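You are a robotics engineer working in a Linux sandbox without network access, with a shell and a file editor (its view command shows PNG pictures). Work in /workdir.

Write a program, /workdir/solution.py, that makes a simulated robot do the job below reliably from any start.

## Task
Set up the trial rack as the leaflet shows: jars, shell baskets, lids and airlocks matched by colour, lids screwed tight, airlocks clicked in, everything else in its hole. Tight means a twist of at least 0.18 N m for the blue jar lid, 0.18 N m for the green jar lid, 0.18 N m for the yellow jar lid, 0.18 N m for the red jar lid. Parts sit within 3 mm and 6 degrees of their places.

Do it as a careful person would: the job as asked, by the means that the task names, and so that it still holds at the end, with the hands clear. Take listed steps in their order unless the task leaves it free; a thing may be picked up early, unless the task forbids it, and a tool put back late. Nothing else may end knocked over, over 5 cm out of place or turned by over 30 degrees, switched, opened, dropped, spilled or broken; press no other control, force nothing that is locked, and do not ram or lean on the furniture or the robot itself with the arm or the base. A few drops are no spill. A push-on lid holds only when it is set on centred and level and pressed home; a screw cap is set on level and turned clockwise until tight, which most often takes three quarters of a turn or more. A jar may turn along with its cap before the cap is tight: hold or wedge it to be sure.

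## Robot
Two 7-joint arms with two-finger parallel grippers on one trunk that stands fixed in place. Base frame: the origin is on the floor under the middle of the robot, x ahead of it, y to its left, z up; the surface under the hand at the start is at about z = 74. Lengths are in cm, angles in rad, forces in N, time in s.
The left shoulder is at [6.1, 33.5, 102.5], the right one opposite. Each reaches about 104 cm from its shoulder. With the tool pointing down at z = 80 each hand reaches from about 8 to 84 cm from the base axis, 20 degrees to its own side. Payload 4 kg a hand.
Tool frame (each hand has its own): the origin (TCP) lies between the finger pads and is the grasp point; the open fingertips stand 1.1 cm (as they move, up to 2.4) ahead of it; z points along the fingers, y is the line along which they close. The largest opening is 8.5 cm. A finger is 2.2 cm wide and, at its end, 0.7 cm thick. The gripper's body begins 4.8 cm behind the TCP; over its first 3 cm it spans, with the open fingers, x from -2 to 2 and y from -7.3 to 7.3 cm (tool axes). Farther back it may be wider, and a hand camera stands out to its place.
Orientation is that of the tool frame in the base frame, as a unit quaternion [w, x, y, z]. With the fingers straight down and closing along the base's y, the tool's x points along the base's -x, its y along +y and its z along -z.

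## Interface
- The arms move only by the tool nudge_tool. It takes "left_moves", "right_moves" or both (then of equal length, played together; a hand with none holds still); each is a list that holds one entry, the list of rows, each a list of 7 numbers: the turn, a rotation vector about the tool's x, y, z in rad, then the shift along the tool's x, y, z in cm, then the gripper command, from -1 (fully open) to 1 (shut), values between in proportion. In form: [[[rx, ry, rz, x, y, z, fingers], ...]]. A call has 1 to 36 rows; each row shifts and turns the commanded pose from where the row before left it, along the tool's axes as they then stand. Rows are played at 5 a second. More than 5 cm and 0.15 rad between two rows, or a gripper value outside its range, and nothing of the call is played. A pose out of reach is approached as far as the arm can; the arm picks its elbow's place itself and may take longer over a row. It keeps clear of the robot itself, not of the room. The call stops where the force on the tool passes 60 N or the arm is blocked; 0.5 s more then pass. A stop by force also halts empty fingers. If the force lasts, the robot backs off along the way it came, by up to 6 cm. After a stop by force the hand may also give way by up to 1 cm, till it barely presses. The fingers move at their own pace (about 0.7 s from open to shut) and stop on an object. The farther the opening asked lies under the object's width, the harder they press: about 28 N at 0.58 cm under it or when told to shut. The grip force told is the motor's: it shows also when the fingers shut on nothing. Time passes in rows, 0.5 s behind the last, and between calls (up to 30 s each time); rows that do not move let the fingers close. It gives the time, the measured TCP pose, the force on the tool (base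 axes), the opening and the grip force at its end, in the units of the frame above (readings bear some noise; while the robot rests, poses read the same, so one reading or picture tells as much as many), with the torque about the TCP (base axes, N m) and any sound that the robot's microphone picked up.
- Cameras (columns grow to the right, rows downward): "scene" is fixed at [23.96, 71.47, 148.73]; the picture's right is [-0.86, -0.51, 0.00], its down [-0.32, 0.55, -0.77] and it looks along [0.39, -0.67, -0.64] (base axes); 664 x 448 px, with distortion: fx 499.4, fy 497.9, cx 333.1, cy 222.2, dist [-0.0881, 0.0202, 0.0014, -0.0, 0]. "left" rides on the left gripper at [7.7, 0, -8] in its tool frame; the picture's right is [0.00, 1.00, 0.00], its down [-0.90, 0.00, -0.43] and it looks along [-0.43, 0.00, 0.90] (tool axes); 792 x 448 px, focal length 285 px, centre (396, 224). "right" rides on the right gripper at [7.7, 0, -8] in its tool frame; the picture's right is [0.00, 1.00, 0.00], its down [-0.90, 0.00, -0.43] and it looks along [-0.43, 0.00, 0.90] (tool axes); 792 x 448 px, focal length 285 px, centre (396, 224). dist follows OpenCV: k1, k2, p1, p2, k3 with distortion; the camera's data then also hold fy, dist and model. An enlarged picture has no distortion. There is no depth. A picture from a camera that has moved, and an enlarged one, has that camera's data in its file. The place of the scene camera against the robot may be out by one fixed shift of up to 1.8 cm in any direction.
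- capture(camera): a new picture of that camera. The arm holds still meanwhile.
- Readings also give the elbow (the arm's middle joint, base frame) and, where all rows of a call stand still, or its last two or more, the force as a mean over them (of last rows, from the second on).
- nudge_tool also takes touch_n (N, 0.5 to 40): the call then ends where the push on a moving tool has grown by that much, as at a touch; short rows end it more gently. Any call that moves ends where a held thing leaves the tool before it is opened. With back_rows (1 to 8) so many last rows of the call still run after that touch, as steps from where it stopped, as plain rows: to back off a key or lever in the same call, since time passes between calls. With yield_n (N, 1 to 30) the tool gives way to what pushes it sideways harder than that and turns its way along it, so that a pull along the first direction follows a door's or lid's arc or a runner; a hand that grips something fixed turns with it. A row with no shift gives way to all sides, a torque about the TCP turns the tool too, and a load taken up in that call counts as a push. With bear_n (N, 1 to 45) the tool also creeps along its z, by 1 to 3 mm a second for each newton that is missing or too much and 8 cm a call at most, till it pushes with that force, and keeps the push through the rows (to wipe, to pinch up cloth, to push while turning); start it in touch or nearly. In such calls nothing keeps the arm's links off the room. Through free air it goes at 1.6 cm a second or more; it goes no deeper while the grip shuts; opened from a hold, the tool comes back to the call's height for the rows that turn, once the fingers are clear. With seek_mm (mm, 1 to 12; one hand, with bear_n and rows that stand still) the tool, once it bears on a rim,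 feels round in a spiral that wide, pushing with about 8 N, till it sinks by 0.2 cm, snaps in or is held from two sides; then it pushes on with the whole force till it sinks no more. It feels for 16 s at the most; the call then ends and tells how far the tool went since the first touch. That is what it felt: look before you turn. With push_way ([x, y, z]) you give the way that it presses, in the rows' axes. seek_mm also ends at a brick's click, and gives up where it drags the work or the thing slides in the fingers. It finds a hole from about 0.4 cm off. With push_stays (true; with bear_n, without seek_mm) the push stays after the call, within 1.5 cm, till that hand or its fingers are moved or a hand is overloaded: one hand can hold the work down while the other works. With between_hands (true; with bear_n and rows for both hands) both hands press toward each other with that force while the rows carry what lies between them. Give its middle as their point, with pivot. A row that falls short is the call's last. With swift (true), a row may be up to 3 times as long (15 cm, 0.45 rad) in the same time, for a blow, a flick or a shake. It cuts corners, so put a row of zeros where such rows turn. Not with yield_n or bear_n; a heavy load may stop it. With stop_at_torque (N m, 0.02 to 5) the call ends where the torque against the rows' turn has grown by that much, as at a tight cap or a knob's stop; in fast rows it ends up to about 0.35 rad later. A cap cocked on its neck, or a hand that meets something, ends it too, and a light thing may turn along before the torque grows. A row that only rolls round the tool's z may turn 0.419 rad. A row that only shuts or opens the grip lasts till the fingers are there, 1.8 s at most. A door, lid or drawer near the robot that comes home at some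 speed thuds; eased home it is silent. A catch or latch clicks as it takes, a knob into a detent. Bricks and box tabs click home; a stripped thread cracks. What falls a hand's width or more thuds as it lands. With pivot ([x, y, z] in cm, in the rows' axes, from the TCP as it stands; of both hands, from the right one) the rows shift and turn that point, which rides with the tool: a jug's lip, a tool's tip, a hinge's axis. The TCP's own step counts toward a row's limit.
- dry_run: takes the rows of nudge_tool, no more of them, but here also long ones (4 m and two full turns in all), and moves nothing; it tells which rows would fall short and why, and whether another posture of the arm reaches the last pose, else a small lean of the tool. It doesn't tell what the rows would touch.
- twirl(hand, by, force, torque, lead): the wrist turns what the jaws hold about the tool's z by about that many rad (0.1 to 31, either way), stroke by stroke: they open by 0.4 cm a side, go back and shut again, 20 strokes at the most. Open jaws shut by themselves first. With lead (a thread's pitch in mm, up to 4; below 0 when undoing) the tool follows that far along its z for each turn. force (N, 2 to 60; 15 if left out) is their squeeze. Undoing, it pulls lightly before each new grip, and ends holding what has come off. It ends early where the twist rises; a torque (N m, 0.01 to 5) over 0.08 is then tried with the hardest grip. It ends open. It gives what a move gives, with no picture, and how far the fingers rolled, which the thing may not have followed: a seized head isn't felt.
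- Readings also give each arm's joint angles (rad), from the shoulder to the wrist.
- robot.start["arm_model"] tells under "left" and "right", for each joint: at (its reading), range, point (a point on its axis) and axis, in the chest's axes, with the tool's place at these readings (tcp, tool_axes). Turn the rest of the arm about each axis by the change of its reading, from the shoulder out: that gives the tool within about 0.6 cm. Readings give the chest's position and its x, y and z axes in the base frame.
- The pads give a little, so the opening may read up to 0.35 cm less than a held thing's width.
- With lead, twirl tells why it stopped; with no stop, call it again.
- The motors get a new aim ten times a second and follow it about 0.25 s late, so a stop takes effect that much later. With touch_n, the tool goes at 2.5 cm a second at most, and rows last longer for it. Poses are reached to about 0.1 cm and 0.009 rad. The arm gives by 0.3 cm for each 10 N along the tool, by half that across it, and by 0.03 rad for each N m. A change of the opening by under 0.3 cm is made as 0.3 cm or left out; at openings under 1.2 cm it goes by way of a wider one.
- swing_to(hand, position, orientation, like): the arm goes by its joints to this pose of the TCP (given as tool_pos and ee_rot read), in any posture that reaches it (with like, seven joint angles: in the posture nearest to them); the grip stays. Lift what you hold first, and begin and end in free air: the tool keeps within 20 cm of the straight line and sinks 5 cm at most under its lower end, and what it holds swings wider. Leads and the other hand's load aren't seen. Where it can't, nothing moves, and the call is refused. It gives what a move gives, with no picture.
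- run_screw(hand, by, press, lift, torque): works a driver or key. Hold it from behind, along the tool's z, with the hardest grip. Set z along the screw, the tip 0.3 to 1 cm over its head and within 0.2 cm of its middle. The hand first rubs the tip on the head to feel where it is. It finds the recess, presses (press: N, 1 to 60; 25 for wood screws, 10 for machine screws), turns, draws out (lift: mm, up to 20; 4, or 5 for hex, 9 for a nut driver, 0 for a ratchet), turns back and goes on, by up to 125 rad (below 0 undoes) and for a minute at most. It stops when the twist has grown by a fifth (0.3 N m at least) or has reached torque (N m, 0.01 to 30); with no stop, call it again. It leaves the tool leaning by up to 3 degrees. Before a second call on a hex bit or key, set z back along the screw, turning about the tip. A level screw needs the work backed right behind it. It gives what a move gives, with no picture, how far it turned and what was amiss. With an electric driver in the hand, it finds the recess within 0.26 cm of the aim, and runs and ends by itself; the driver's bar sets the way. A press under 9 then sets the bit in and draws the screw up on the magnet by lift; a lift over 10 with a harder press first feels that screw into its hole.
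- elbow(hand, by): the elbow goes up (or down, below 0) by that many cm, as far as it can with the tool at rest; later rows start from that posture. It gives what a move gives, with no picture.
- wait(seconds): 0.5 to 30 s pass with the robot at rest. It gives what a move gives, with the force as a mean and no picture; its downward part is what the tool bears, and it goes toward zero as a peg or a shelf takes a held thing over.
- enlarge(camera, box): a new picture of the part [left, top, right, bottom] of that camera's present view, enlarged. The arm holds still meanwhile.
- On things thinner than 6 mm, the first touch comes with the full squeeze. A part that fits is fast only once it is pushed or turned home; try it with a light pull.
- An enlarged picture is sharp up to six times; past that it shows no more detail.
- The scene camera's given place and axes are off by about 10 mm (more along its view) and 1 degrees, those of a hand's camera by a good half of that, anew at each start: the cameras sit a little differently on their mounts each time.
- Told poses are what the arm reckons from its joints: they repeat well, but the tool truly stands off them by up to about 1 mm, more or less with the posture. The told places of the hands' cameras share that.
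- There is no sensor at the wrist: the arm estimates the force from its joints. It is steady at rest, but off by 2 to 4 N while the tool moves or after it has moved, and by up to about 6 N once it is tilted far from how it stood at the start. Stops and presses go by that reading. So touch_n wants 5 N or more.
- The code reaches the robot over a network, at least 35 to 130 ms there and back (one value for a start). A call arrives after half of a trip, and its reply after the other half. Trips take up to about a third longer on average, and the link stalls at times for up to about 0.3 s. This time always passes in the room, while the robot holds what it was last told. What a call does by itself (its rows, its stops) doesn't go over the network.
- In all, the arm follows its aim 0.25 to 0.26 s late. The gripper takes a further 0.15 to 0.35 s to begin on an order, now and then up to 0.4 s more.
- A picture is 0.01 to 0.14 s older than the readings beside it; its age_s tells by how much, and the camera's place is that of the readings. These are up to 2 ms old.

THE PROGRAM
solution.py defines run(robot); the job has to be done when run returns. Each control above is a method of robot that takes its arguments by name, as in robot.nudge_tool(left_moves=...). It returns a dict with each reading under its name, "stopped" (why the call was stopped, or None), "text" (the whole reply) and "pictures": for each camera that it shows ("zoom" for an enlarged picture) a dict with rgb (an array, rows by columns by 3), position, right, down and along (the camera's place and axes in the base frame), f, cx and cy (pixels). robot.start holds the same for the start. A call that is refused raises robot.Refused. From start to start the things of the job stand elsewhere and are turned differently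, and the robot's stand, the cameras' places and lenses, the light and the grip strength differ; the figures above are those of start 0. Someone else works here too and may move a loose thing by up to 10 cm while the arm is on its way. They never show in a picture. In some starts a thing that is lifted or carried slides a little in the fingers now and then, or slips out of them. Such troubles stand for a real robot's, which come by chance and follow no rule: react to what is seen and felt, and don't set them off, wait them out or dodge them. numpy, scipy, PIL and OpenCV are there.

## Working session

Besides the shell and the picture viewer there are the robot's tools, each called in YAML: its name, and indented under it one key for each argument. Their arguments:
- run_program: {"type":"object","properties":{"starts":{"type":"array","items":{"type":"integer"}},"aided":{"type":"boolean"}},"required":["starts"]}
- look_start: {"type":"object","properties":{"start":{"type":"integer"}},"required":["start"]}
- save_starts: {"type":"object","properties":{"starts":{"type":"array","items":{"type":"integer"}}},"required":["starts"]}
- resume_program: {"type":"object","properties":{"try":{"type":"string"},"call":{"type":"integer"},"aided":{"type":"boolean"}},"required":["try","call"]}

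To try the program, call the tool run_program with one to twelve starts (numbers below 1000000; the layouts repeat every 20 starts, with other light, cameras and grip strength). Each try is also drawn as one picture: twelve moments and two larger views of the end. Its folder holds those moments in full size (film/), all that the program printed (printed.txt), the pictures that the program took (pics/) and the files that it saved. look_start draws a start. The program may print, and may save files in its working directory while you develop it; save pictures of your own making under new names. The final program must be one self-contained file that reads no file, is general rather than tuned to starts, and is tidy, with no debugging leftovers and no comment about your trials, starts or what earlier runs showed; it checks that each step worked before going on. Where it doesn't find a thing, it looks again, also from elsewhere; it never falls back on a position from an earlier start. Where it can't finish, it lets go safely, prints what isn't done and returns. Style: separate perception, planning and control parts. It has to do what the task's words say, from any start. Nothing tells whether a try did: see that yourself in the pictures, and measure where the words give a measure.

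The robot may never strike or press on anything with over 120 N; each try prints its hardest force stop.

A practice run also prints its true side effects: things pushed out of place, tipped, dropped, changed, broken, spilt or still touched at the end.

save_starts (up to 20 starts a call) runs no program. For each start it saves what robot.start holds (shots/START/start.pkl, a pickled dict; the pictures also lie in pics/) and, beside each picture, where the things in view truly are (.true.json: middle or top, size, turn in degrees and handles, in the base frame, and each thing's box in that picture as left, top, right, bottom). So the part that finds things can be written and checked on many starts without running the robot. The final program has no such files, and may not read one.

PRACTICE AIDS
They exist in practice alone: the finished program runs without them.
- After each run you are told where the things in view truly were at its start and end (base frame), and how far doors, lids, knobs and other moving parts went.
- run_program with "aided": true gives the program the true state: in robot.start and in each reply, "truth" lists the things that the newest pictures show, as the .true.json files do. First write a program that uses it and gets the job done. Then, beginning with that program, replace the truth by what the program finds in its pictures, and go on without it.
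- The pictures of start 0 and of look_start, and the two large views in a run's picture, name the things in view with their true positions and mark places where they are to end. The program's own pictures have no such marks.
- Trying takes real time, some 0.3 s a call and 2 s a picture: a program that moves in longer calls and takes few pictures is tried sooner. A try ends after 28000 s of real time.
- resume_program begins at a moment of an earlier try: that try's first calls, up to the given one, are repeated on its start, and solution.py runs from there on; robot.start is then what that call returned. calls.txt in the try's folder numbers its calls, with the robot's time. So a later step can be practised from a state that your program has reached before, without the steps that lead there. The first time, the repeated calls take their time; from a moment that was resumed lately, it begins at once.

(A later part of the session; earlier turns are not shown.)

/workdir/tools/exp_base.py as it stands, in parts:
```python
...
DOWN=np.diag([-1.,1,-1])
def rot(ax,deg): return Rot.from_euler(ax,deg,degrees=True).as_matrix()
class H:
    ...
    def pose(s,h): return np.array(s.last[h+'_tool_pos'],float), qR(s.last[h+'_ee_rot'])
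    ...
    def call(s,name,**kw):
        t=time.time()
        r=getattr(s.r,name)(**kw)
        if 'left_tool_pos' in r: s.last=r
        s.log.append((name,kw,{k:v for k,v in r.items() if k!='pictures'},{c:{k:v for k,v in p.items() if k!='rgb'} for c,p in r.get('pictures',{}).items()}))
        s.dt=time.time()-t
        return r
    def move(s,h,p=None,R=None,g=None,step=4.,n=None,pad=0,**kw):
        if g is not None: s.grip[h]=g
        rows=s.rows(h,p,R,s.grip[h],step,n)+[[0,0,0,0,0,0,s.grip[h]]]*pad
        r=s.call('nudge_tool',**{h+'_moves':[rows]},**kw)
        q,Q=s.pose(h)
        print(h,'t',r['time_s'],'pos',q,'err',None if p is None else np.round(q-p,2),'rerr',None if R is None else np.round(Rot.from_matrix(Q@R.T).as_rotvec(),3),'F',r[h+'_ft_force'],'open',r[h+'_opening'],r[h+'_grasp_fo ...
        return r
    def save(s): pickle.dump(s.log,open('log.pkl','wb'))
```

```bash
cd /workdir; tail -n +2 runs/003_start0/printed.txt | cut -c1-420; ls runs/003_start0/pics | grep png | tr '\n' ' '
```

```text
right t 1.0 pos [ 39.96 -40.04 108.03] err [-0.04 -0.04  0.03] rerr [ 0.004 -0.004  0.   ] F [-1.4, 1.8, 0.3] open 8.51 0.2 stop None real 1.0 []
time_s: 1.0
left_tool_pos: [53.71, 8.11, 99.86]
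left_ee_rot: [-0.001, -0.002, 1.0, 0.0]
left_ft_force: [-0.3, -0.4, 0.5]
left_torque: [0.07, -0.06, 0.02]
left_opening: 8.51
left_grasp_force: 0.3
left_joint angles: [0.211, 0.639, -0.513, 1.192, 0.302, 1.386, 2.443]
left_elbow: [30.4, 28.4, 136.4]
right_tool_pos: [39.96, -40.04, 108.03]
right_ee_rot: [0.002, 0.0, 1.0, 0.002]
right_ft_force: [-1.4, 1.8, 0.3]
right_torque: [-0.28, -0.31, 0.34]
right_opening: 8.51
right_grasp_force: 0.2
right_joint angles: [1.838, -0.667, 1.283, 1.684, 0.637, 1.651, 2.576]
right_elbow: [13.7, -57.41, 135.89]
right joints allow a turn about the tool's z of: [6.283, -0.873]
chest position: [0.01, 0.01, 102.48]
chest axes: [[1.0, 0.0, 0.0], [0.0, 1.0, 0.0], [0.0, 0.0, 1.0]]
dict_keys(['stopped', 'text', 'time_s', 'left_tool_pos', 'left_ee_rot', 'left_ft_force', 'left_torque', 'left_opening', 'left_grasp_force', 'left_joint angles', 'left_elbow', 'right_tool_pos', 'right_ee_rot', 'right_ft_force', 'right_torque', 'right_opening', 'right_grasp_force', 'right_joint angles', 'right_elbow', "right joints allow a turn about the tool's z of", 'chest position', 'chest axes', 'truth', 'pictures'
left t 2.1 pos [ 49.98   4.92 105.01] err [-0.02 -0.08  0.01] rerr [0.    0.    0.004] F [-2.1, 0.6, 0.0] open 8.51 0.1 stop None real 1.0 []
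    [0.288, 0.576, -0.532, 1.134, 0.281, 1.501, 2.37] [27.89, 27.19, 137.99]
cap 0.8124961853027344
left t 3.4 pos [ 59.98   4.99 104.97] err [-0.02 -0.01 -0.03] rerr [-0.002  0.002 -0.006] F [-1.5, 0.7, 0.7] open 8.51 0.0 stop None real 0.9 []
    [0.328, 0.822, -0.489, 0.663, 0.351, 1.71, 2.524] [35.2, 23.7, 131.3]
cap 0.7730958461761475
left t 5.7 pos [ 55.03  19.96 104.99] err [ 0.03 -0.04 -0.01] rerr [ 0.    -0.006  0.002] F [-0.5, -0.2, 0.8] open 8.51 0.0 stop None real 2.0 []
    [-0.045, 0.536, -0.548, 1.203, 0.272, 1.468, 2.676] [27.2, 34.6, 138.79]
cap 1.2137255668640137
left t 8.2 pos [54.98 -7.95 99.87] err [-0.02  0.05 -0.13] rerr [0.006 0.002 0.   ] F [-1.7, 0.2, 1.1] open 8.51 0.1 stop None real 1.8 []
    [0.565, 0.925, -0.483, 0.618, 0.384, 1.656, 2.302] [34.48, 15.59, 128.0]
cap 0.8403499126434326
left t 9.9 pos [5.5000e+01 3.0000e-02 1.0006e+02] err [0.   0.03 0.06] rerr [-0.006 -0.002  0.002] F [0.1, 0.6, 1.4] open 8.51 0.1 stop None real 1.2 []
    [0.426, 0.749, -0.386, 0.946, 0.258, 1.482, 1.705] [32.2, 21.8, 133.5]
cap 1.0639185905456543
left t 12.7 pos [ 55.    -0.   100.01] err [ 0.   -0.    0.01] rerr [ 0.003 -0.    -0.006] F [-0.1, -0.2, -0.1] open 8.51 0.0 stop None real 2.0 []
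    [0.504, 0.733, -0.202, 0.942, 0.138, 1.478, 0.908] [30.79, 19.92, 133.8]
cap 1.5144715309143066
left t 15.1 pos [5.7980e+01 4.0000e-02 1.0001e+02] err [-0.02  0.04  0.01] rerr [0.001 0.004 0.008] F [-0.2, 0.0, 1.2] open 8.51 0.0 stop None real 1.9 []
    [0.567, 0.801, 0.017, 0.796, -0.014, 1.548, -0.04] [31.8, 17.21, 131.82]
cap 1.3070180416107178
left t 18.2 pos [5.5010e+01 1.0000e-02 1.0009e+02] err [0.01 0.01 0.09] rerr [-0.     0.004 -0.008] F [-0.4, 0.6, -0.3] open 8.51 0.1 stop None real 2.1 []
    [0.7, 0.784, -0.157, 0.899, 0.443, 1.573, 1.262] [29.0, 14.3, 132.39]
cap 1.3288424015045166
left t 21.3 pos [5.507e+01 6.000e-02 9.992e+01] err [ 0.07  0.06 -0.08] rerr [ 0.002 -0.001  0.002] F [-0.2, 0.7, 0.7] open 8.51 0.0 stop None real 2.3 []
    [0.353, 0.791, -0.593, 0.934, 0.41, 1.517, 2.845] [33.99, 23.38, 132.3]
cap 0.896813154220581
left t 23.1 pos [5.191e+01 2.000e-02 1.000e+02] err [-0.09  0.02  0.  ] rerr [ 0.001 -0.003  0.006] F [1.1, 0.1, -0.5] open 8.51 0.0 stop None real 1.3 []
    [0.401, 0.983, -0.525, 0.562, 0.204, 1.923, 2.414] [38.3, 20.0, 126.11]
cap 0.9779343605041504
left t 25.2 pos [60.   -0.14 95.06] err [ 0.   -0.14  0.06] rerr [-0.001 -0.001 -0.004] F [0.3, 1.2, 0.5] open 8.51 0.0 stop None real 1.7 []
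    [0.487, 0.644, -0.33, 1.4, 0.641, 0.876, 2.068] [28.41, 21.8, 136.3]
cap 0.8198652267456055
left t 26.9 pos [58.04 10.06 94.92] err [ 0.04  0.06 -0.08] rerr [-0.005 -0.004  0.001] F [-1.2, 1.5, 1.1] open 8.51 0.0 stop None real 1.3 []
    [-0.236, 0.759, -0.787, 1.381, 0.117, 1.005, 2.738] [33.7, 40.4, 133.3]
cap 0.9237775802612305
left t 29.6 pos [57.99 -3.47 95.  ] err [-0.01  1.53  0.  ] rerr [-0.085  0.003 -0.003] F [0.4, 0.7, -0.8] open 8.51 0.1 stop None real 1.9 []
    [0.723, 1.239, -0.318, 0.096, 0.595, 2.04, 2.494] [36.22, 7.18, 116.41]
cap 1.251209020614624
left t 31.3 pos [57.87 -0.16 91.99] err [-0.13 -0.16 -0.01] rerr [ 0.002  0.    -0.004] F [-0.8, 0.7, 0.3] open 8.51 0.0 stop None real 1.0 []
    [0.36, 0.89, -0.518, 0.976, 0.405, 1.365, 2.353] [36.7, 22.1, 129.21]
cap 0.6977448463439941
left t 32.6 pos [ 5.795e+01 -5.000e-02  9.197e+01] err None rerr None F [-0.4, 1.0, 0.6] open 6.45 0.1 stop None real 0.7 []
left t 34.1 pos [ 5.794e+01 -6.000e-02  9.196e+01] err None rerr None F [-0.4, 1.1, 0.5] open 4.25 0.1 stop None real 1.0 []
left t 35.6 pos [ 5.794e+01 -5.000e-02  9.196e+01] err None rerr None F [-0.4, 1.0, 0.6] open 2.11 0.0 stop None real 1.0 []
left t 36.9 pos [ 5.794e+01 -5.000e-02  9.196e+01] err None rerr None F [-0.4, 1.1, 0.6] open 0.0 20.6 stop None real 0.8 []
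{'stopped': None, 'text': 'left hand would fall short: row 1 (row 1: joint 4 at its end (1 is at the shoulder); short by 19.1 cm and 0.0 rad; no clear posture reaches the last pose from here)', 'left hand would fall short': 'row 1 (row 1: joint 4 at its end (1 is at the shoulder); short by 19.1 cm and 0.0 rad; no clear posture reaches the last pose from here)', 'truth': [{'name': 'blue trial jar', 'centre': [64.9, -3
{'stopped': None, 'text': 'left hand would fall short: row 1 (row 1: joint 7 at its end (1 is at the shoulder); short by 0.0 cm and 1.902 rad; another posture of the arm reaches the last pose)', 'left hand would fall short': 'row 1 (row 1: joint 7 at its end (1 is at the shoulder); short by 0.0 cm and 1.902 rad; another posture of the arm reaches the last pose)', 'truth': [{'name': 'blue trial jar', 'centre': [64.9, 
{'stopped': None, 'text': 'every row is in reach', 'every row is in reach': '', 'truth': [{'name': 'blue trial jar', 'centre': [64.9, -31.4, 78.9], 'size': [5.0, 5.0, 8.0], 'yaw': -2.0, 'tilt': 0, 'foot_top_z': [74.9, 82.9]}, {'name': 'blue shell basket', 'centre': [52.8, 35.5, 78.5], 'size': [4.4, 4.4, 7.2], 'yaw': -124.0, 'tilt': 0, 'foot_top_z': [74.9, 82.1]}, {'name': 'green trial jar', 'centre': [68.5, 18.7, 78.
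000_left.png 000_right.png 000_scene.png 003_left.png 005_left.png 008_left.png 010_left.png 012_left.png 015_left.png 017_left.png 020_left.png 022_left.png 024_left.png 027_left.png 029_left.png 032_left.png 034_left.png 036_left.png 038_left.png 041_left.png 043_left.png 
```

```bash
cd /workdir; cat > tools/mont.py <<'EOF'
#!/usr/bin/env python3
import sys,cv2,numpy as np
out=sys.argv[1]; cols=int(sys.argv[2]); scale=float(sys.argv[3]); fs=sys.argv[4:]
ims=[]
for f in fs:
    im=cv2.imread(f); im=cv2.resize(im,(int(792*scale),int(448*scale)),interpolation=cv2.INTER_AREA)
    cv2.putText(im,f.split('/')[-1][:-4],(3,14),0,0.5,(255,255,255),1); ims.append(im)
while len(ims)%cols: ims.append(np.zeros_like(ims[0]))
cv2.imwrite(out,np.vstack([np.hstack(ims[i:i+cols]) for i in range(0,len(ims),cols)]))
EOF
chmod +x tools/mont.py; cd runs/003_start0/pics; /workdir/tools/mont.py /tmp/a.png 2 1 015_left.png 022_left.png 034_left.png 036_left.png 038_left.png 043_left.png
```

```text
(no output)
```

View /tmp/a.png

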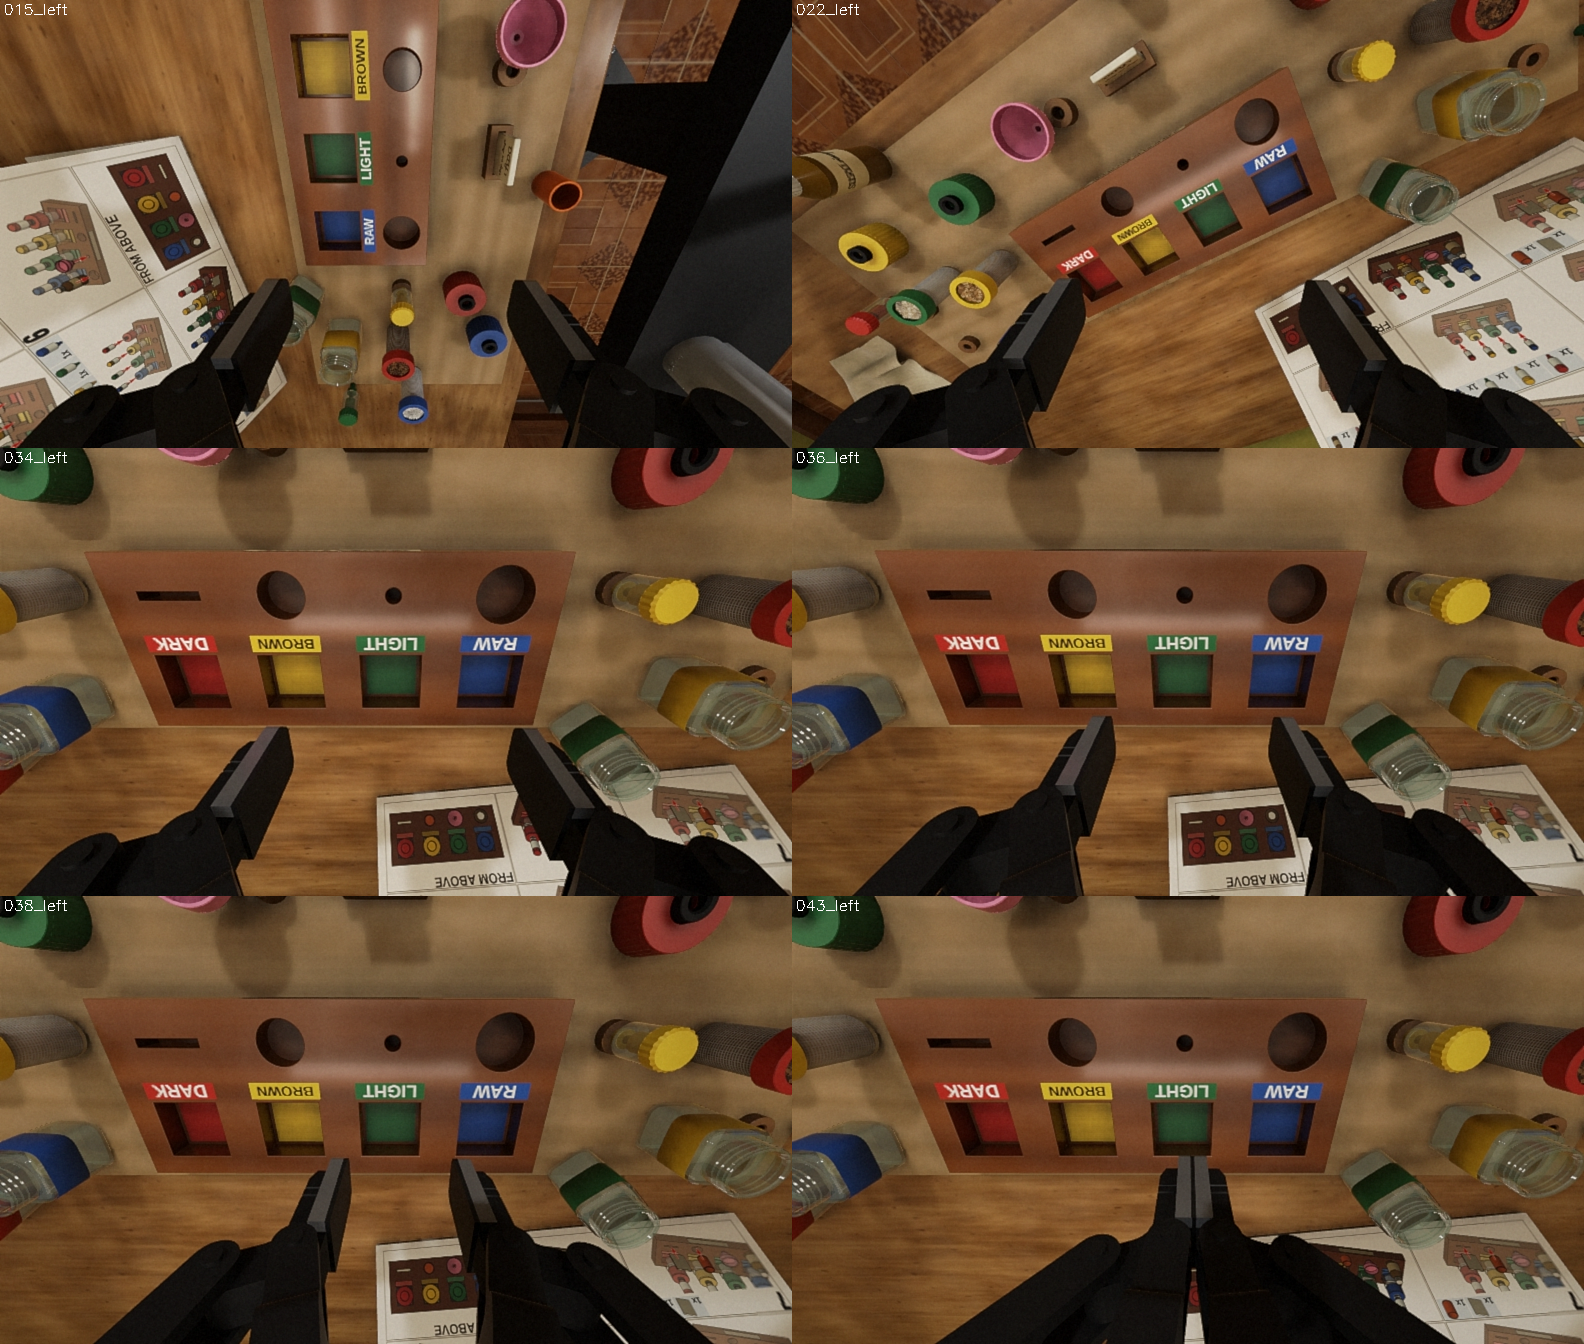

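```bash
cd /workdir; cat > tools/ba.py <<'EOF'
import numpy as np, cv2, json, glob, sys, time
from scipy.spatial.transform import Rotation as Rot
from scipy.optimize import least_squares
from scipy.sparse import lil_matrix
class Cam:
    def __init__(s,png):
        j=json.load(open(png[:-4]+'.json')); s.img=cv2.imread(png); s.name=png
        R=np.array([j['right'],j['down'],j['along']]).T
        u,_,vt=np.linalg.svd(R); s.R0=u@vt; s.p0=np.array(j['position']); s.f=j['f']; s.c=np.array([j['cx'],j['cy']]); s.R=s.R0; s.p=s.p0; s.f0=s.f
    def cal(s,x):
        s.R=s.R0@Rot.from_rotvec(x[:3]).as_matrix(); s.p=s.p0+s.R0@x[3:6]
        if len(x)>6: s.f=s.f0*(1+x[6])
    def proj(s,P):
        q=(np.asarray(P)-s.p)@s.R; return q[...,:2]/q[...,2:]*s.f+s.c-0.5
    def ray(s,uv):
        uv=np.asarray(uv,float); d=np.concatenate([(uv+0.5-s.c)/s.f,np.ones(uv.shape[:-1]+(1,))],-1)@s.R.T
        return d/np.linalg.norm(d,axis=-1,keepdims=True)
    def onz(s,uv,z):
        d=s.ray(uv); return s.p+d*((z-s.p[2])/d[...,2:])
def ortho(c,z,x0,x1,y0,y1,res):
    X,Y=np.meshgrid(np.arange(x0,x1,res),np.arange(y0,y1,res),indexing='ij')
    uv=c.proj(np.stack([X,Y,np.full_like(X,z)],-1)).astype(np.float32)
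    return cv2.remap(c.img,uv[...,0],uv[...,1],cv2.INTER_CUBIC)
def matches(cams,z=76):
    sift=cv2.SIFT_create(contrastThreshold=0.02); F=[]
    for c in cams:
        res=0.08; o=ortho(c,z,30,85,-45,45,res)
        k,d=sift.detectAndCompute(cv2.cvtColor(o,cv2.COLOR_BGR2GRAY),None)
        P=np.array([[30+(q.pt[1]-.25)*res,-45+(q.pt[0]-.25)*res,z] for q in k]); uv=c.proj(P)
        ok=(uv[:,1]<270)&(uv[:,1]>5)&(uv[:,0]>5)&(uv[:,0]<787)&(np.array([q.size for q in k])<8)
        F.append((uv[ok],d[ok],P[ok]))
    M=[]
    for i in range(len(cams)):
        for j in range(i):
            m=cv2.BFMatcher().knnMatch(F[i][1],F[j][1],k=2)
            for a,b in m:
                if a.distance<0.65*b.distance and np.linalg.norm(F[i][2][a.queryIdx]-F[j][2][a.trainIdx])<4:
                    M.append((i,j,*F[i][0][a.queryIdx],*F[j][0][a.trainIdx]))
    return np.array(M)
def solve(cams,M,usef=False,perview=True):
    I=M[:,0].astype(int);J=M[:,1].astype(int);n=len(cams)
    def res(x):
        for k,c in enumerate(cams):
            c.cal(x[:7] if usef else x[:6])
            if perview: c.p=c.p+x[7+6*k:10+6*k]; c.R=Rot.from_rotvec(x[10+6*k:13+6*k]).as_matrix()@c.R
        R=np.array([c.R for c in cams]);p=np.array([c.p for c in cams]);f=cams[0].f;cc=cams[0].c
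        def ray(uv,K):
            d=np.einsum('nij,nj->ni',R[K],np.c_[(uv+.5-cc)/f,np.ones(len(uv))]); return d/np.linalg.norm(d,axis=1,keepdims=True)
        a=ray(M[:,2:4],I);b=ray(M[:,4:6],J);t=p[J]-p[I]
        e=np.einsum('ni,ni->n',np.cross(a,b),t)/np.sqrt((np.cross(t,a)**2).sum(1)+(np.cross(t,b)**2).sum(1))*f
        e=e/0.3; e=np.sign(e)*np.sqrt(np.log1p(e*e))
        pr=[x[:3]/0.02,x[3:6]/1.0,[x[6]/0.02]]
        if perview: pr.append((x[7:].reshape(-1,6)/[.04,.04,.04,.001,.001,.001]).ravel())
        res.e=e
        return np.concatenate([e,*pr])
    x=np.zeros(7+(6*n if perview else 0))
    r=least_squares(res,x,x_scale='jac'); res(r.x)
    return r.x,np.median(np.abs(res.e))*0.3
if __name__=='__main__':
    np.set_printoptions(precision=4,suppress=True,linewidth=160)
    cams=[Cam(f) for f in sorted(glob.glob('runs/003_start0/pics/*left.png'))[:15]]
    t=time.time();M=matches(cams);print(len(M),time.time()-t)
    for uf,pv in ((0,0),(1,0),(1,1),(0,1)):
        x,m=solve(cams,M,uf,pv); print(uf,pv,x[:7],m)
        if pv: print(x[7:].reshape(-1,6).std(0))
    import pickle; pickle.dump([(c.name,c.R,c.p) for c in cams],open('/tmp/cams3.pkl','wb'))
EOF
python3 tools/ba.py
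```

```text
7123 7.588670969009399
0 0 [ 0.0038  0.002  -0.0033 -0.2362  0.1691  0.3783  0.    ] 0.13300331668191515
1 0 [ 0.0038  0.0021 -0.0033 -0.2381  0.1697  0.3936 -0.0007] 0.13349784218681007
1 1 [ 0.0048  0.0012 -0.0035 -0.1975  0.2149  0.3619 -0.0004] 0.08462365329088063
[0.0099 0.0108 0.0118 0.0005 0.0002 0.0003]
0 1 [ 0.0048  0.0012 -0.0035 -0.1975  0.2149  0.3619  0.    ] 0.0846271647768357
[0.0099 0.0108 0.0118 0.0005 0.0002 0.0003]
```

```bash
cd /workdir; cat > /tmp/m.py <<'EOF'
import sys; sys.path.insert(0,'tools')
from ba import *
import pickle
cams=[]
for n,R,p in pickle.load(open('/tmp/cams3.pkl','rb')):
    c=Cam(n);c.R=R;c.p=p;cams.append(c)
use=[cams[i] for i in (1,2,4,5,6,8,9,10,11,12,14)]
def sweep(zs,box):
    out=[]
    for z in zs:
        S=np.array([cv2.cvtColor(ortho(c,z,*box,0.05),cv2.COLOR_BGR2GRAY).astype(float) for c in use])
        S=np.array([s-cv2.GaussianBlur(s,(0,0),8) for s in S])
        out.append(np.abs(S-np.median(S,0)).mean())
    return zs[np.argmin(out)],min(out)
print('top',sweep(np.arange(77,79,0.02),(57.3,58.6,-8,10)))
print('board',sweep(np.arange(74.3,75.5,0.05),(48.5,50,-6,8)))
print('table',sweep(np.arange(73.5,74.5,0.05),(68,71,-10,-2)))
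for z in (77.9,):
    S=np.median([ortho(c,z,49,69,-21,19,0.025) for c in use],0).astype(np.uint8)
    for y in range(-20,19,2): cv2.line(S,(int((y+21)*40),0),(int((y+21)*40),15),(255,255,255)); cv2.putText(S,str(y),(int((y+21)*40)-8,30),0,0.4,(255,255,255))
    for x in range(50,69,1): cv2.line(S,(0,int((x-49)*40)),(15,int((x-49)*40)),(255,255,255)); cv2.putText(S,str(x),(20,int((x-49)*40)+4),0,0.4,(255,255,255))
    cv2.imwrite('/tmp/a.png',S)
EOF
python3 /tmp/m.py
```

```text
top (np.float64(77.83999999999983), np.float64(5.200876943428569))
board (np.float64(74.94999999999996), np.float64(1.454763375593693))
table (np.float64(74.44999999999995), np.float64(2.9779371528713487))
```

View /tmp/a.png

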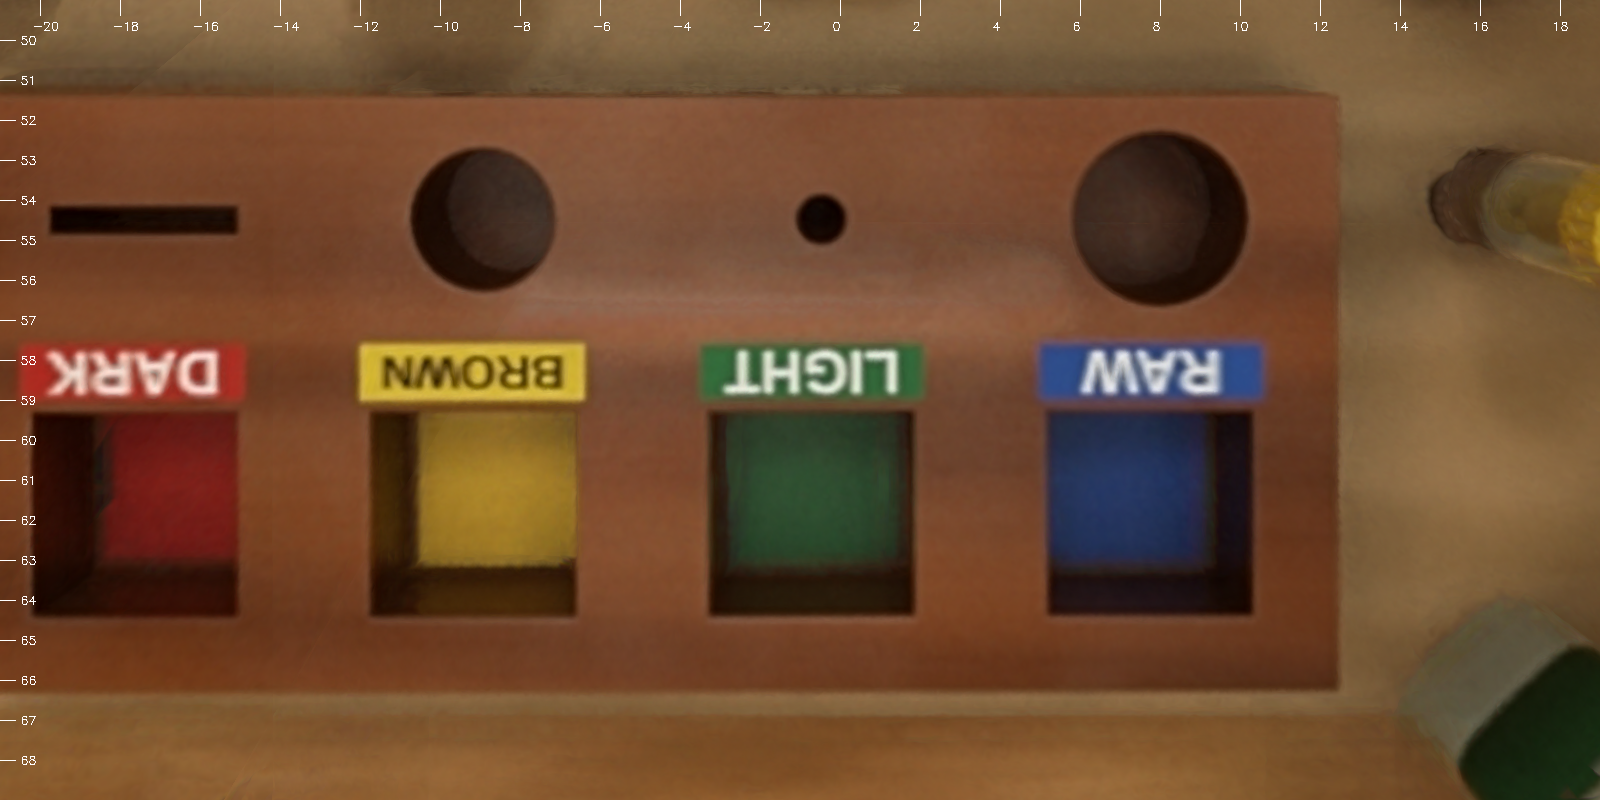

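```bash
cd /workdir; cat tools/exp_base.py > solution.py; cat >> solution.py <<'EOF'
def G(w): return float(np.clip(1-2*w/8.5,-1,1))
def Y(d): return rot('z',d)@DOWN
def run(robot):
    h=H(robot)
    def truth(n):
        for t in h.last['truth']:
            if t['name']==n: return t
    def fine(hand,p,R):
        for k in range(3):
            h.move(hand,p,R)
            if np.linalg.norm(h.pose(hand)[0]-p)<0.04: break
    def side(other,P):
        s=1 if other=='right' else -1
        R=rot('z',90*s)@rot('y',-60)@DOWN
        h.move(other,[P[0],P[1]-s*30,P[2]+8],Y(90*s))
        h.move(other,[P[0],P[1]-s*12,P[2]+3.],R)
        h.call('capture',camera=other); h.call('enlarge',camera=other,box=[246,140,546,310])
        h.move(other,[P[0],P[1]-s*30,P[2]+8],Y(90*s))
    def pick(hand,xy,z,yaw,w):
        h.move(hand,[*xy,95],Y(yaw),g=G(w+1.4))
        h.move(hand,[*xy,z+5],Y(yaw)); fine(hand,[*xy,z+4],Y(yaw)); h.call('capture',camera=hand)
        h.move(hand,[*xy,z],Y(yaw),step=1.5); fine(hand,[*xy,z],Y(yaw))
        h.move(hand,g=1); h.call('capture',camera=hand)
        h.move(hand,[*xy,z+12],Y(yaw),step=2); h.call('capture',camera=hand)
    h.move('right',[45,-35,105],Y(90))
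    pick('left',(68.5,18.7),80.9,45,5)
    h.move('left',[48,0,102],Y(0)); side('right',[48,0,100])
    P=(61.83,-0.73)
    h.move('left',[*P,88],Y(0)); fine('left',[*P,85],Y(0)); h.call('capture',camera='left')
    r=h.move('left',[*P,80],Y(0),step=0.5,touch_n=8); print(r['text'][:600])
    h.call('capture',camera='left')
    h.move('left',g=G(6.2)); h.move('left',[*P,92],Y(0)); h.call('capture',camera='left');print(truth('green trial jar'))
    h.move('left',[48,30,105],Y(-90))
    pick('right',(52.7,-36.4),83.0,0,4.4)
    h.move('right',[48,0,105],Y(0)); side('left',[48,0,100])
    h.move('right',[*P,96],Y(0)); fine('right',[*P,92.5],Y(0)); h.call('capture',camera='right')
    r=h.move('right',[*P,83],Y(0),step=0.5,touch_n=6); print(r['text'][:100])
    h.call('capture',camera='right')
    h.move('right',g=G(6.2)); h.move('right',[*P,92],Y(0)); h.call('capture',camera='right');print(truth('green shell basket'))
    pick('right',(45.7,-24.9),78.0,0,5.4)
    h.move('right',[48,0,102],Y(0)); side('left',[48,0,100])
    h.move('right',[*P,92],Y(0)); fine('right',[*P,89],Y(0)); h.call('capture',camera='right')
    r=h.move('right',[*P,83],Y(0),step=0.5,touch_n=6); print(r['text'][:100])
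    h.call('capture',camera='right');print(truth('green jar lid'))
    r=h.call('twirl',hand='right',by=12,force=15,torque=0.25,lead=3); print(r['text'], h.dt)
    h.call('capture',camera='right');print(truth('green jar lid'))
    h.move('right',[*P,92],None,g=G(7)); h.move('right',[*P,92],Y(0)); h.call('capture',camera='right');print(truth('green jar lid'),truth('green trial jar'))
    h.move('right',[45,-35,105],Y(90))
    pick('left',(62.8,38.8),81.3,0,3)
    h.move('left',[48,0,104],Y(0)); side('right',[48,0,100])
    h.move('left',[*P,97],Y(0)); fine('left',[*P,94],Y(0)); h.call('capture',camera='left')
    r=h.move('left',[*P,88],Y(0),step=0.3,touch_n=25); print(r['text'][:700])
    h.call('capture',camera='left');print(truth('green airlock'))
    h.move('left',g=G(5)); h.move('left',[*P,98],Y(0)); h.call('capture',camera='left');print(truth('green airlock'))
    h.move('left',[48,30,105],Y(0))
    side('right',[61.8,-0.7,92])
    h.save()
EOF
sed -i "s/print(h,'t',r\['time_s'\],'pos',q,/print(h,'t',r['time_s'],'pos',q.tolist(),/" solution.py tools/exp_base.py
```

```text
(no output)
```

run_program:
  starts: [0]
  aided: true

```text
start 0: the program crashed; ended at 56 s after 57 calls; force stops 0; side effects: trial basket green is still touched; picture: runs/004_start0/film.png
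truly, at the start (base frame, cm): blue trial jar middle [64.9, -31.4, 78.9], turned -2.0 degrees; blue shell basket middle [52.8, 35.5, 78.5], turned -124.0 degrees; green trial jar middle [68.5, 18.7, 78.9], turned 135.0 degrees; green shell basket middle [52.7, -36.4, 78.5], turned 172.0 degrees; yellow trial jar middle [63.0, 26.0, 78.9], turned -90.0 degrees; yellow shell basket middle [54.5, -28.0, 78.5], turned -90.0 degrees; red trial jar middle [71.3, -41.6, 78.5], turned -31.0 degrees; red shell basket middle [55.0, 26.0, 78.5], turned -90.0 degrees; small vinegar bottle middle [37.4, -31.7, 79.6], turned 88.0 degrees; small pink funnel middle [44.2, -11.6, 77.8], turned -45.0 degrees; dosing cup middle [37.4, 2.9, 77.2], turned 126.0 degrees; batch marker middle [44.0, -1.0, 77.9], turned -90.0 degrees; blue jar lid middle [41.9, 26.0, 76.8], turned 57.0 degrees; blue airlock middle [70.1, -49.9, 77.1], turned 175.0 degrees; green jar lid middle [45.7, -24.9, 76.8], turned -173.0 degrees; green airlock middle [62.8, 38.8, 78.0], turned -149.0 degrees
truly, at the end (base frame, cm): blue trial jar middle [64.9, -31.4, 78.9], turned -2.0 degrees; blue shell basket middle [52.8, 35.5, 78.5], turned -124.0 degrees; green trial jar middle [61.9, -0.8, 79.7], turned 90.0 degrees; green shell basket middle [50.1, -4.8, 98.6], turned 171.0 degrees; yellow trial jar middle [63.0, 26.0, 78.9], turned -90.0 degrees; yellow shell basket middle [54.5, -28.0, 78.5], turned -90.0 degrees; red trial jar middle [71.3, -41.6, 78.5], turned -31.0 degrees; red shell basket middle [55.0, 26.0, 78.5], turned -90.0 degrees; small vinegar bottle middle [37.4, -31.7, 79.6], turned 88.0 degrees; small pink funnel middle [44.2, -11.6, 77.8], turned -45.0 degrees; dosing cup middle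 [37.4, 2.9, 77.2], turned 126.0 degrees; batch marker middle [44.0, -1.0, 77.9], turned -90.0 degrees; blue jar lid middle [41.9, 26.0, 76.8], turned 57.0 degrees; blue airlock middle [70.1, -49.9, 77.1], turned 175.0 degrees; green jar lid middle [45.7, -24.9, 76.8], turned -173.0 degrees; green airlock middle [62.8, 38.8, 78.0], turned -149.0 degrees
8, -36.31, 83.03] err [-0.02  0.09  0.03] rerr [ 0.     0.002 -0.004] F [-1.2, -0.5, 1.9] open 5.83 0.0 stop None real 0.9 []
right t 43.1 pos [52.72, -36.39, 83.02] err [0.02 0.01 0.02] rerr [0.    0.002 0.004] F [-2.1, -1.2, -0.2] open 5.83 0.0 stop None real 0.9 []
right t 44.8 pos [52.72, -36.41, 82.96] err None rerr None F [-1.6, -0.4, 0.7] open 4.36 27.7 stop None real 3.6 []
right t 46.9 pos [52.66, -36.46, 95.03] err [-0.04 -0.06  0.03] rerr [ 0.002  0.    -0.004] F [-1.6, 0.4, -1.2] open 4.36 28.2 stop None real 4.2 []
right t 49.4 pos [48.78, -5.0, 103.72] err [ 0.78 -5.   -1.28] rerr [ 0.004 -0.004 -0.006] F [-1.4, 0.7, -1.2] open 4.36 28.2 stop None real 4.5 []
left t 50.2 pos [51.62, 21.66, 101.5] err [ 3.62 -8.34 -6.5 ] rerr [ 0.001 -0.004  0.425] F [0.0, 1.1, -0.1] open 6.25 0.1 stop None real 1.3 []
left t 51.9 pos [49.61, 16.6, 102.21] err [ 1.61  4.6  -0.79] rerr [0.501 0.104 0.191] F [-1.0, 1.5, 1.4] open 6.25 0.1 stop None real 3.4 []
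left t 52.9 pos [49.48, 16.88, 102.43] err [  1.48 -13.12  -5.57] rerr [-0.532 -0.001  0.221] F [-1.4, 1.1, 0.8] open 6.25 0.0 stop None real 1.3 []
right t 53.6 pos [48.98, -5.02, 103.53] err [-12.85  -4.29   7.53] rerr [ 0.004 -0.004 -0.004] F [-0.8, 0.7, -0.1] open 4.36 27.8 stop None real 1.2 []
right t 54.5 pos [49.42, -5.0, 103.35] err [-12.41  -4.27  10.85] rerr [ 0.008 -0.01  -0.012] F [-1.5, -0.3, -1.1] open 4.36 27.3 stop None real 1.2 []
right t 55.2 pos [49.64, -4.99, 103.23] err [-12.19  -4.26  10.73] rerr [ 0.018 -0.006 -0.012] F [-0.9, 0.0, -1.5] open 4.36 28.1 stop None real 1.2 []
right t 56.0 pos [50.11, -4.95, 102.99] err [-11.72  -4.22  10.49] rerr [ 0.016 -0.008 -0.012] F [-2.5, 0.2, 1.3] open 4.36 27.4 stop None real 1.8 []
Traceback (most recent call last):
  File "solution.py", line 72, in run
    r=h.move('right',[*P,83],Y(0),step=0.5,touch_n=6); print(r['text'][:100])
  File "solution.py", line 31, in move
    r=s.call('nudge_tool',**{h+'_moves':[rows]},**kw)
  File "solution.py", line 23, in call
    r=getattr(s.r,name)(**kw)
Refused: the rows must be a list of 1 to 36 entries
```

```bash
cd /workdir; grep -v '^\(left\|right\|chest\|time\)[_ ][a-z ]*:' runs/004_start0/printed.txt | cut -c1-200 | head -42; python3 - <<'EOF'
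import pickle
EOF
ls runs/004_start0/pics | grep png | tr '\n' ' '
```

```text
right t 2.4 pos [44.26, -34.16, 105.82] err [-0.74  0.84  0.82] rerr [ 0.006 -0.006 -0.531] F [-1.6, -0.4, 0.8] open 8.51 0.1 stop None real 2.6 []
left t 4.2 pos [68.49, 18.67, 95.03] err [-0.01 -0.03  0.03] rerr [-0.     0.006  0.   ] F [-0.5, -0.5, 1.1] open 6.45 0.0 stop None real 1.8 []
left t 5.4 pos [68.55, 18.71, 85.91] err [0.05 0.01 0.01] rerr [-0.001 -0.003 -0.001] F [-0.7, -0.7, 1.4] open 6.45 0.0 stop None real 1.3 []
left t 6.2 pos [68.49, 18.69, 84.86] err [-0.01 -0.01 -0.04] rerr [-0.001 -0.003 -0.001] F [-0.7, 0.3, 1.3] open 6.45 0.0 stop None real 1.5 []
left t 7.0 pos [68.52, 18.71, 84.96] err [0.02 0.01 0.06] rerr [-0.001 -0.003 -0.001] F [-0.6, 0.3, 0.7] open 6.45 0.0 stop None real 0.9 []
left t 7.8 pos [68.49, 18.68, 84.79] err [-0.01 -0.02 -0.11] rerr [0.006 0.002 0.005] F [-0.9, 0.0, 0.9] open 6.45 0.0 stop None real 0.8 []
left t 9.1 pos [68.49, 18.77, 80.9] err [-0.01  0.07  0.  ] rerr [ 0.001 -0.002 -0.004] F [-0.5, 0.7, 0.0] open 6.45 0.2 stop None real 1.4 []
left t 9.9 pos [68.53, 18.68, 80.92] err [ 0.03 -0.02  0.02] rerr [-0.001 -0.003 -0.004] F [-0.3, 1.1, 0.1] open 6.45 0.1 stop None real 0.9 []
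left t 10.7 pos [68.54, 18.68, 80.89] err [ 0.04 -0.02 -0.01] rerr [-0.006  0.004  0.005] F [-0.1, 0.8, 0.4] open 6.45 0.0 stop None real 0.8 []
left t 11.5 pos [68.5, 18.74, 81.0] err [0.   0.04 0.1 ] rerr [0.006 0.    0.007] F [-0.3, 0.4, 0.5] open 6.45 0.1 stop None real 1.5 []
left t 13.2 pos [68.41, 18.7, 80.96] err None rerr None F [-0.1, 0.6, 0.7] open 4.99 27.7 stop None real 3.5 []
left t 15.1 pos [68.47, 18.7, 92.8] err [-0.03  0.   -0.1 ] rerr [-0.001  0.002  0.   ] F [-0.5, 0.7, -0.2] open 4.99 27.6 stop None real 4.4 []
left t 17.4 pos [48.05, 0.05, 102.1] err [0.05 0.05 0.1 ] rerr [ 0.    -0.002 -0.002] F [-1.2, 1.8, -0.7] open 4.99 27.4 stop None real 4.5 []
right t 18.2 pos [44.34, -34.02, 105.83] err [-3.66 -4.02 -2.17] rerr [ 0.004 -0.004 -0.524] F [-1.8, 0.7, 0.4] open 8.51 0.2 stop None real 2.2 []
right t 20.2 pos [46.87, -17.9, 103.66] err [-1.13 -5.9   0.66] rerr [-0.279  0.075 -0.136] F [-1.9, -1.2, -0.5] open 8.51 0.0 stop None real 3.9 []
right t 21.2 pos [46.78, -18.27, 103.85] err [-1.22 11.73 -4.15] rerr [ 0.747 -0.004 -0.157] F [-1.5, 0.2, -1.8] open 8.51 0.0 stop None real 1.5 []
left t 23.1 pos [61.79, -0.74, 88.0] err [-0.04 -0.01  0.  ] rerr [0.006 0.    0.002] F [0.2, 0.0, -1.8] open 4.99 27.8 stop None real 3.6 []
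left t 24.2 pos [61.81, -0.74, 84.96] err [-0.02 -0.01 -0.04] rerr [-0.006  0.004  0.   ] F [-0.9, 0.4, -2.0] open 4.99 27.3 stop None real 2.1 []
left t 25.0 pos [61.82, -0.83, 85.06] err [-0.01 -0.1   0.06] rerr [0.002 0.    0.   ] F [0.1, 0.2, -1.5] open 4.99 27.7 stop None real 1.3 []
left t 25.8 pos [61.88, -0.64, 84.98] err [ 0.05  0.09 -0.02] rerr [0.004 0.    0.   ] F [0.2, 0.3, -1.7] open 4.99 27.5 stop None real 1.4 []
left t 28.2 pos [61.83, -0.76, 81.78] err [ 0.   -0.03  1.78] rerr [-0.004 -0.004  0.   ] F [-0.9, 0.7, 1.1] open 4.99 27.9 stop stopped in row 9 (left hand): the force on the tool changed by as much 
left_tool_pos: [61.83, -0.76, 81.78]
left_ee_rot: [0.002, 0.0, 1.0, -0.002]
left_ft_force: [-0.9, 0.7, 1.1]
left_grasp_force: 27.9
right_tool_pos: [46.77, -18.25, 103.87]
right_ee_rot: [0.259, -0.603, 0.71, 0.256]
right_ft_force: [-1.4, 0.2, -1.8]
right_grasp_force: 0.0
left t 29.5 pos [61.78, -0.66, 81.78] err None rerr None F [-0.2, 0.0, 0.1] open 6.25 0.2 stop None real 2.7 []
left t 30.7 pos [61.91, -0.77, 92.01] err [ 0.08 -0.04  0.01] rerr [-0.002  0.004  0.002] F [0.7, 1.2, -0.9] open 6.25 0.0 stop None real 1.3 []
{'name': 'green trial jar', 'centre': [61.9, -0.8, 79.7], 'size': [5.0, 5.0, 8.0], 'yaw': 90.0, 'tilt': 0, 'foot_top_z': [75.7, 83.7]}
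left t 33.7 pos [51.81, 21.58, 101.45] err [ 3.81 -8.42 -3.55] rerr [-0.004 -0.004  0.432] F [0.0, 0.9, 0.0] open 6.25 0.0 stop None real 3.8 []
right t 36.7 pos [52.69, -36.44, 95.03] err [-0.01 -0.04  0.03] rerr [ 0.     0.004 -0.008] F [-1.9, 1.7, 0.5] open 5.83 0.0 stop None real 4.2 []
right t 37.7 pos [52.73, -36.36, 87.98] err [ 0.03  0.04 -0.02] rerr [ 0.004 -0.002  0.006] F [-0.9, -0.4, -0.9] open 5.83 0.1 stop None real 1.3 []
right t 38.6 pos [52.73, -36.39, 86.94] err [ 0.03  0.01 -0.06] rerr [-0.004 -0.006 -0.004] F [-1.8, 0.5, 1.1] open 5.83 0.1 stop None real 1.1 []
right t 39.4 pos [52.68, -36.32, 87.0] err [-0.02  0.08  0.  ] rerr [0.    0.004 0.004] F [-0.5, 0.9, -0.9] open 5.83 0.0 stop None real 1.0 []
right t 40.2 pos [52.76, -36.48, 87.03] err [ 0.06 -0.08  0.03] rerr [0.    0.004 0.004] F [-1.5, 0.7, -1.0] open 5.83 0.1 stop None real 1.5 []
right t 41.5 pos [52.69, -36.45, 83.02] err [-0.01 -0.05  0.02] rerr [ 0.004 -0.006 -0.004] F [-1.2, -0.1, 0.4] open 5.83 0.0 stop None real 1.5 []
right t 42.3 pos [52.68, -36.31, 83.03] err [-0.02  0.09  0.03] rerr [ 0.     0.002 -0.004] F [-1.2, -0.5, 1.9] open 5.83 0.0 stop None real 0.9 []
right t 43.1 pos [52.72, -36.39, 83.02] err [0.02 0.01 0.02] rerr [0.    0.002 0.004] F [-2.1, -1.2, -0.2] open 5.83 0.0 stop None real 0.9 []
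right t 44.8 pos [52.72, -36.41, 82.96] err None rerr None F [-1.6, -0.4, 0.7] open 4.36 27.7 stop None real 3.6 []
000_left.png 000_right.png 000_scene.png 008_left.png 015_left.png 017_left.png 022_right.png 023_zoom.png 030_left.png 033_left.png 036_left.png 045_right.png 051_right.png 053_right.png 058_left.png 059_zoom.png 066_right.png 
```

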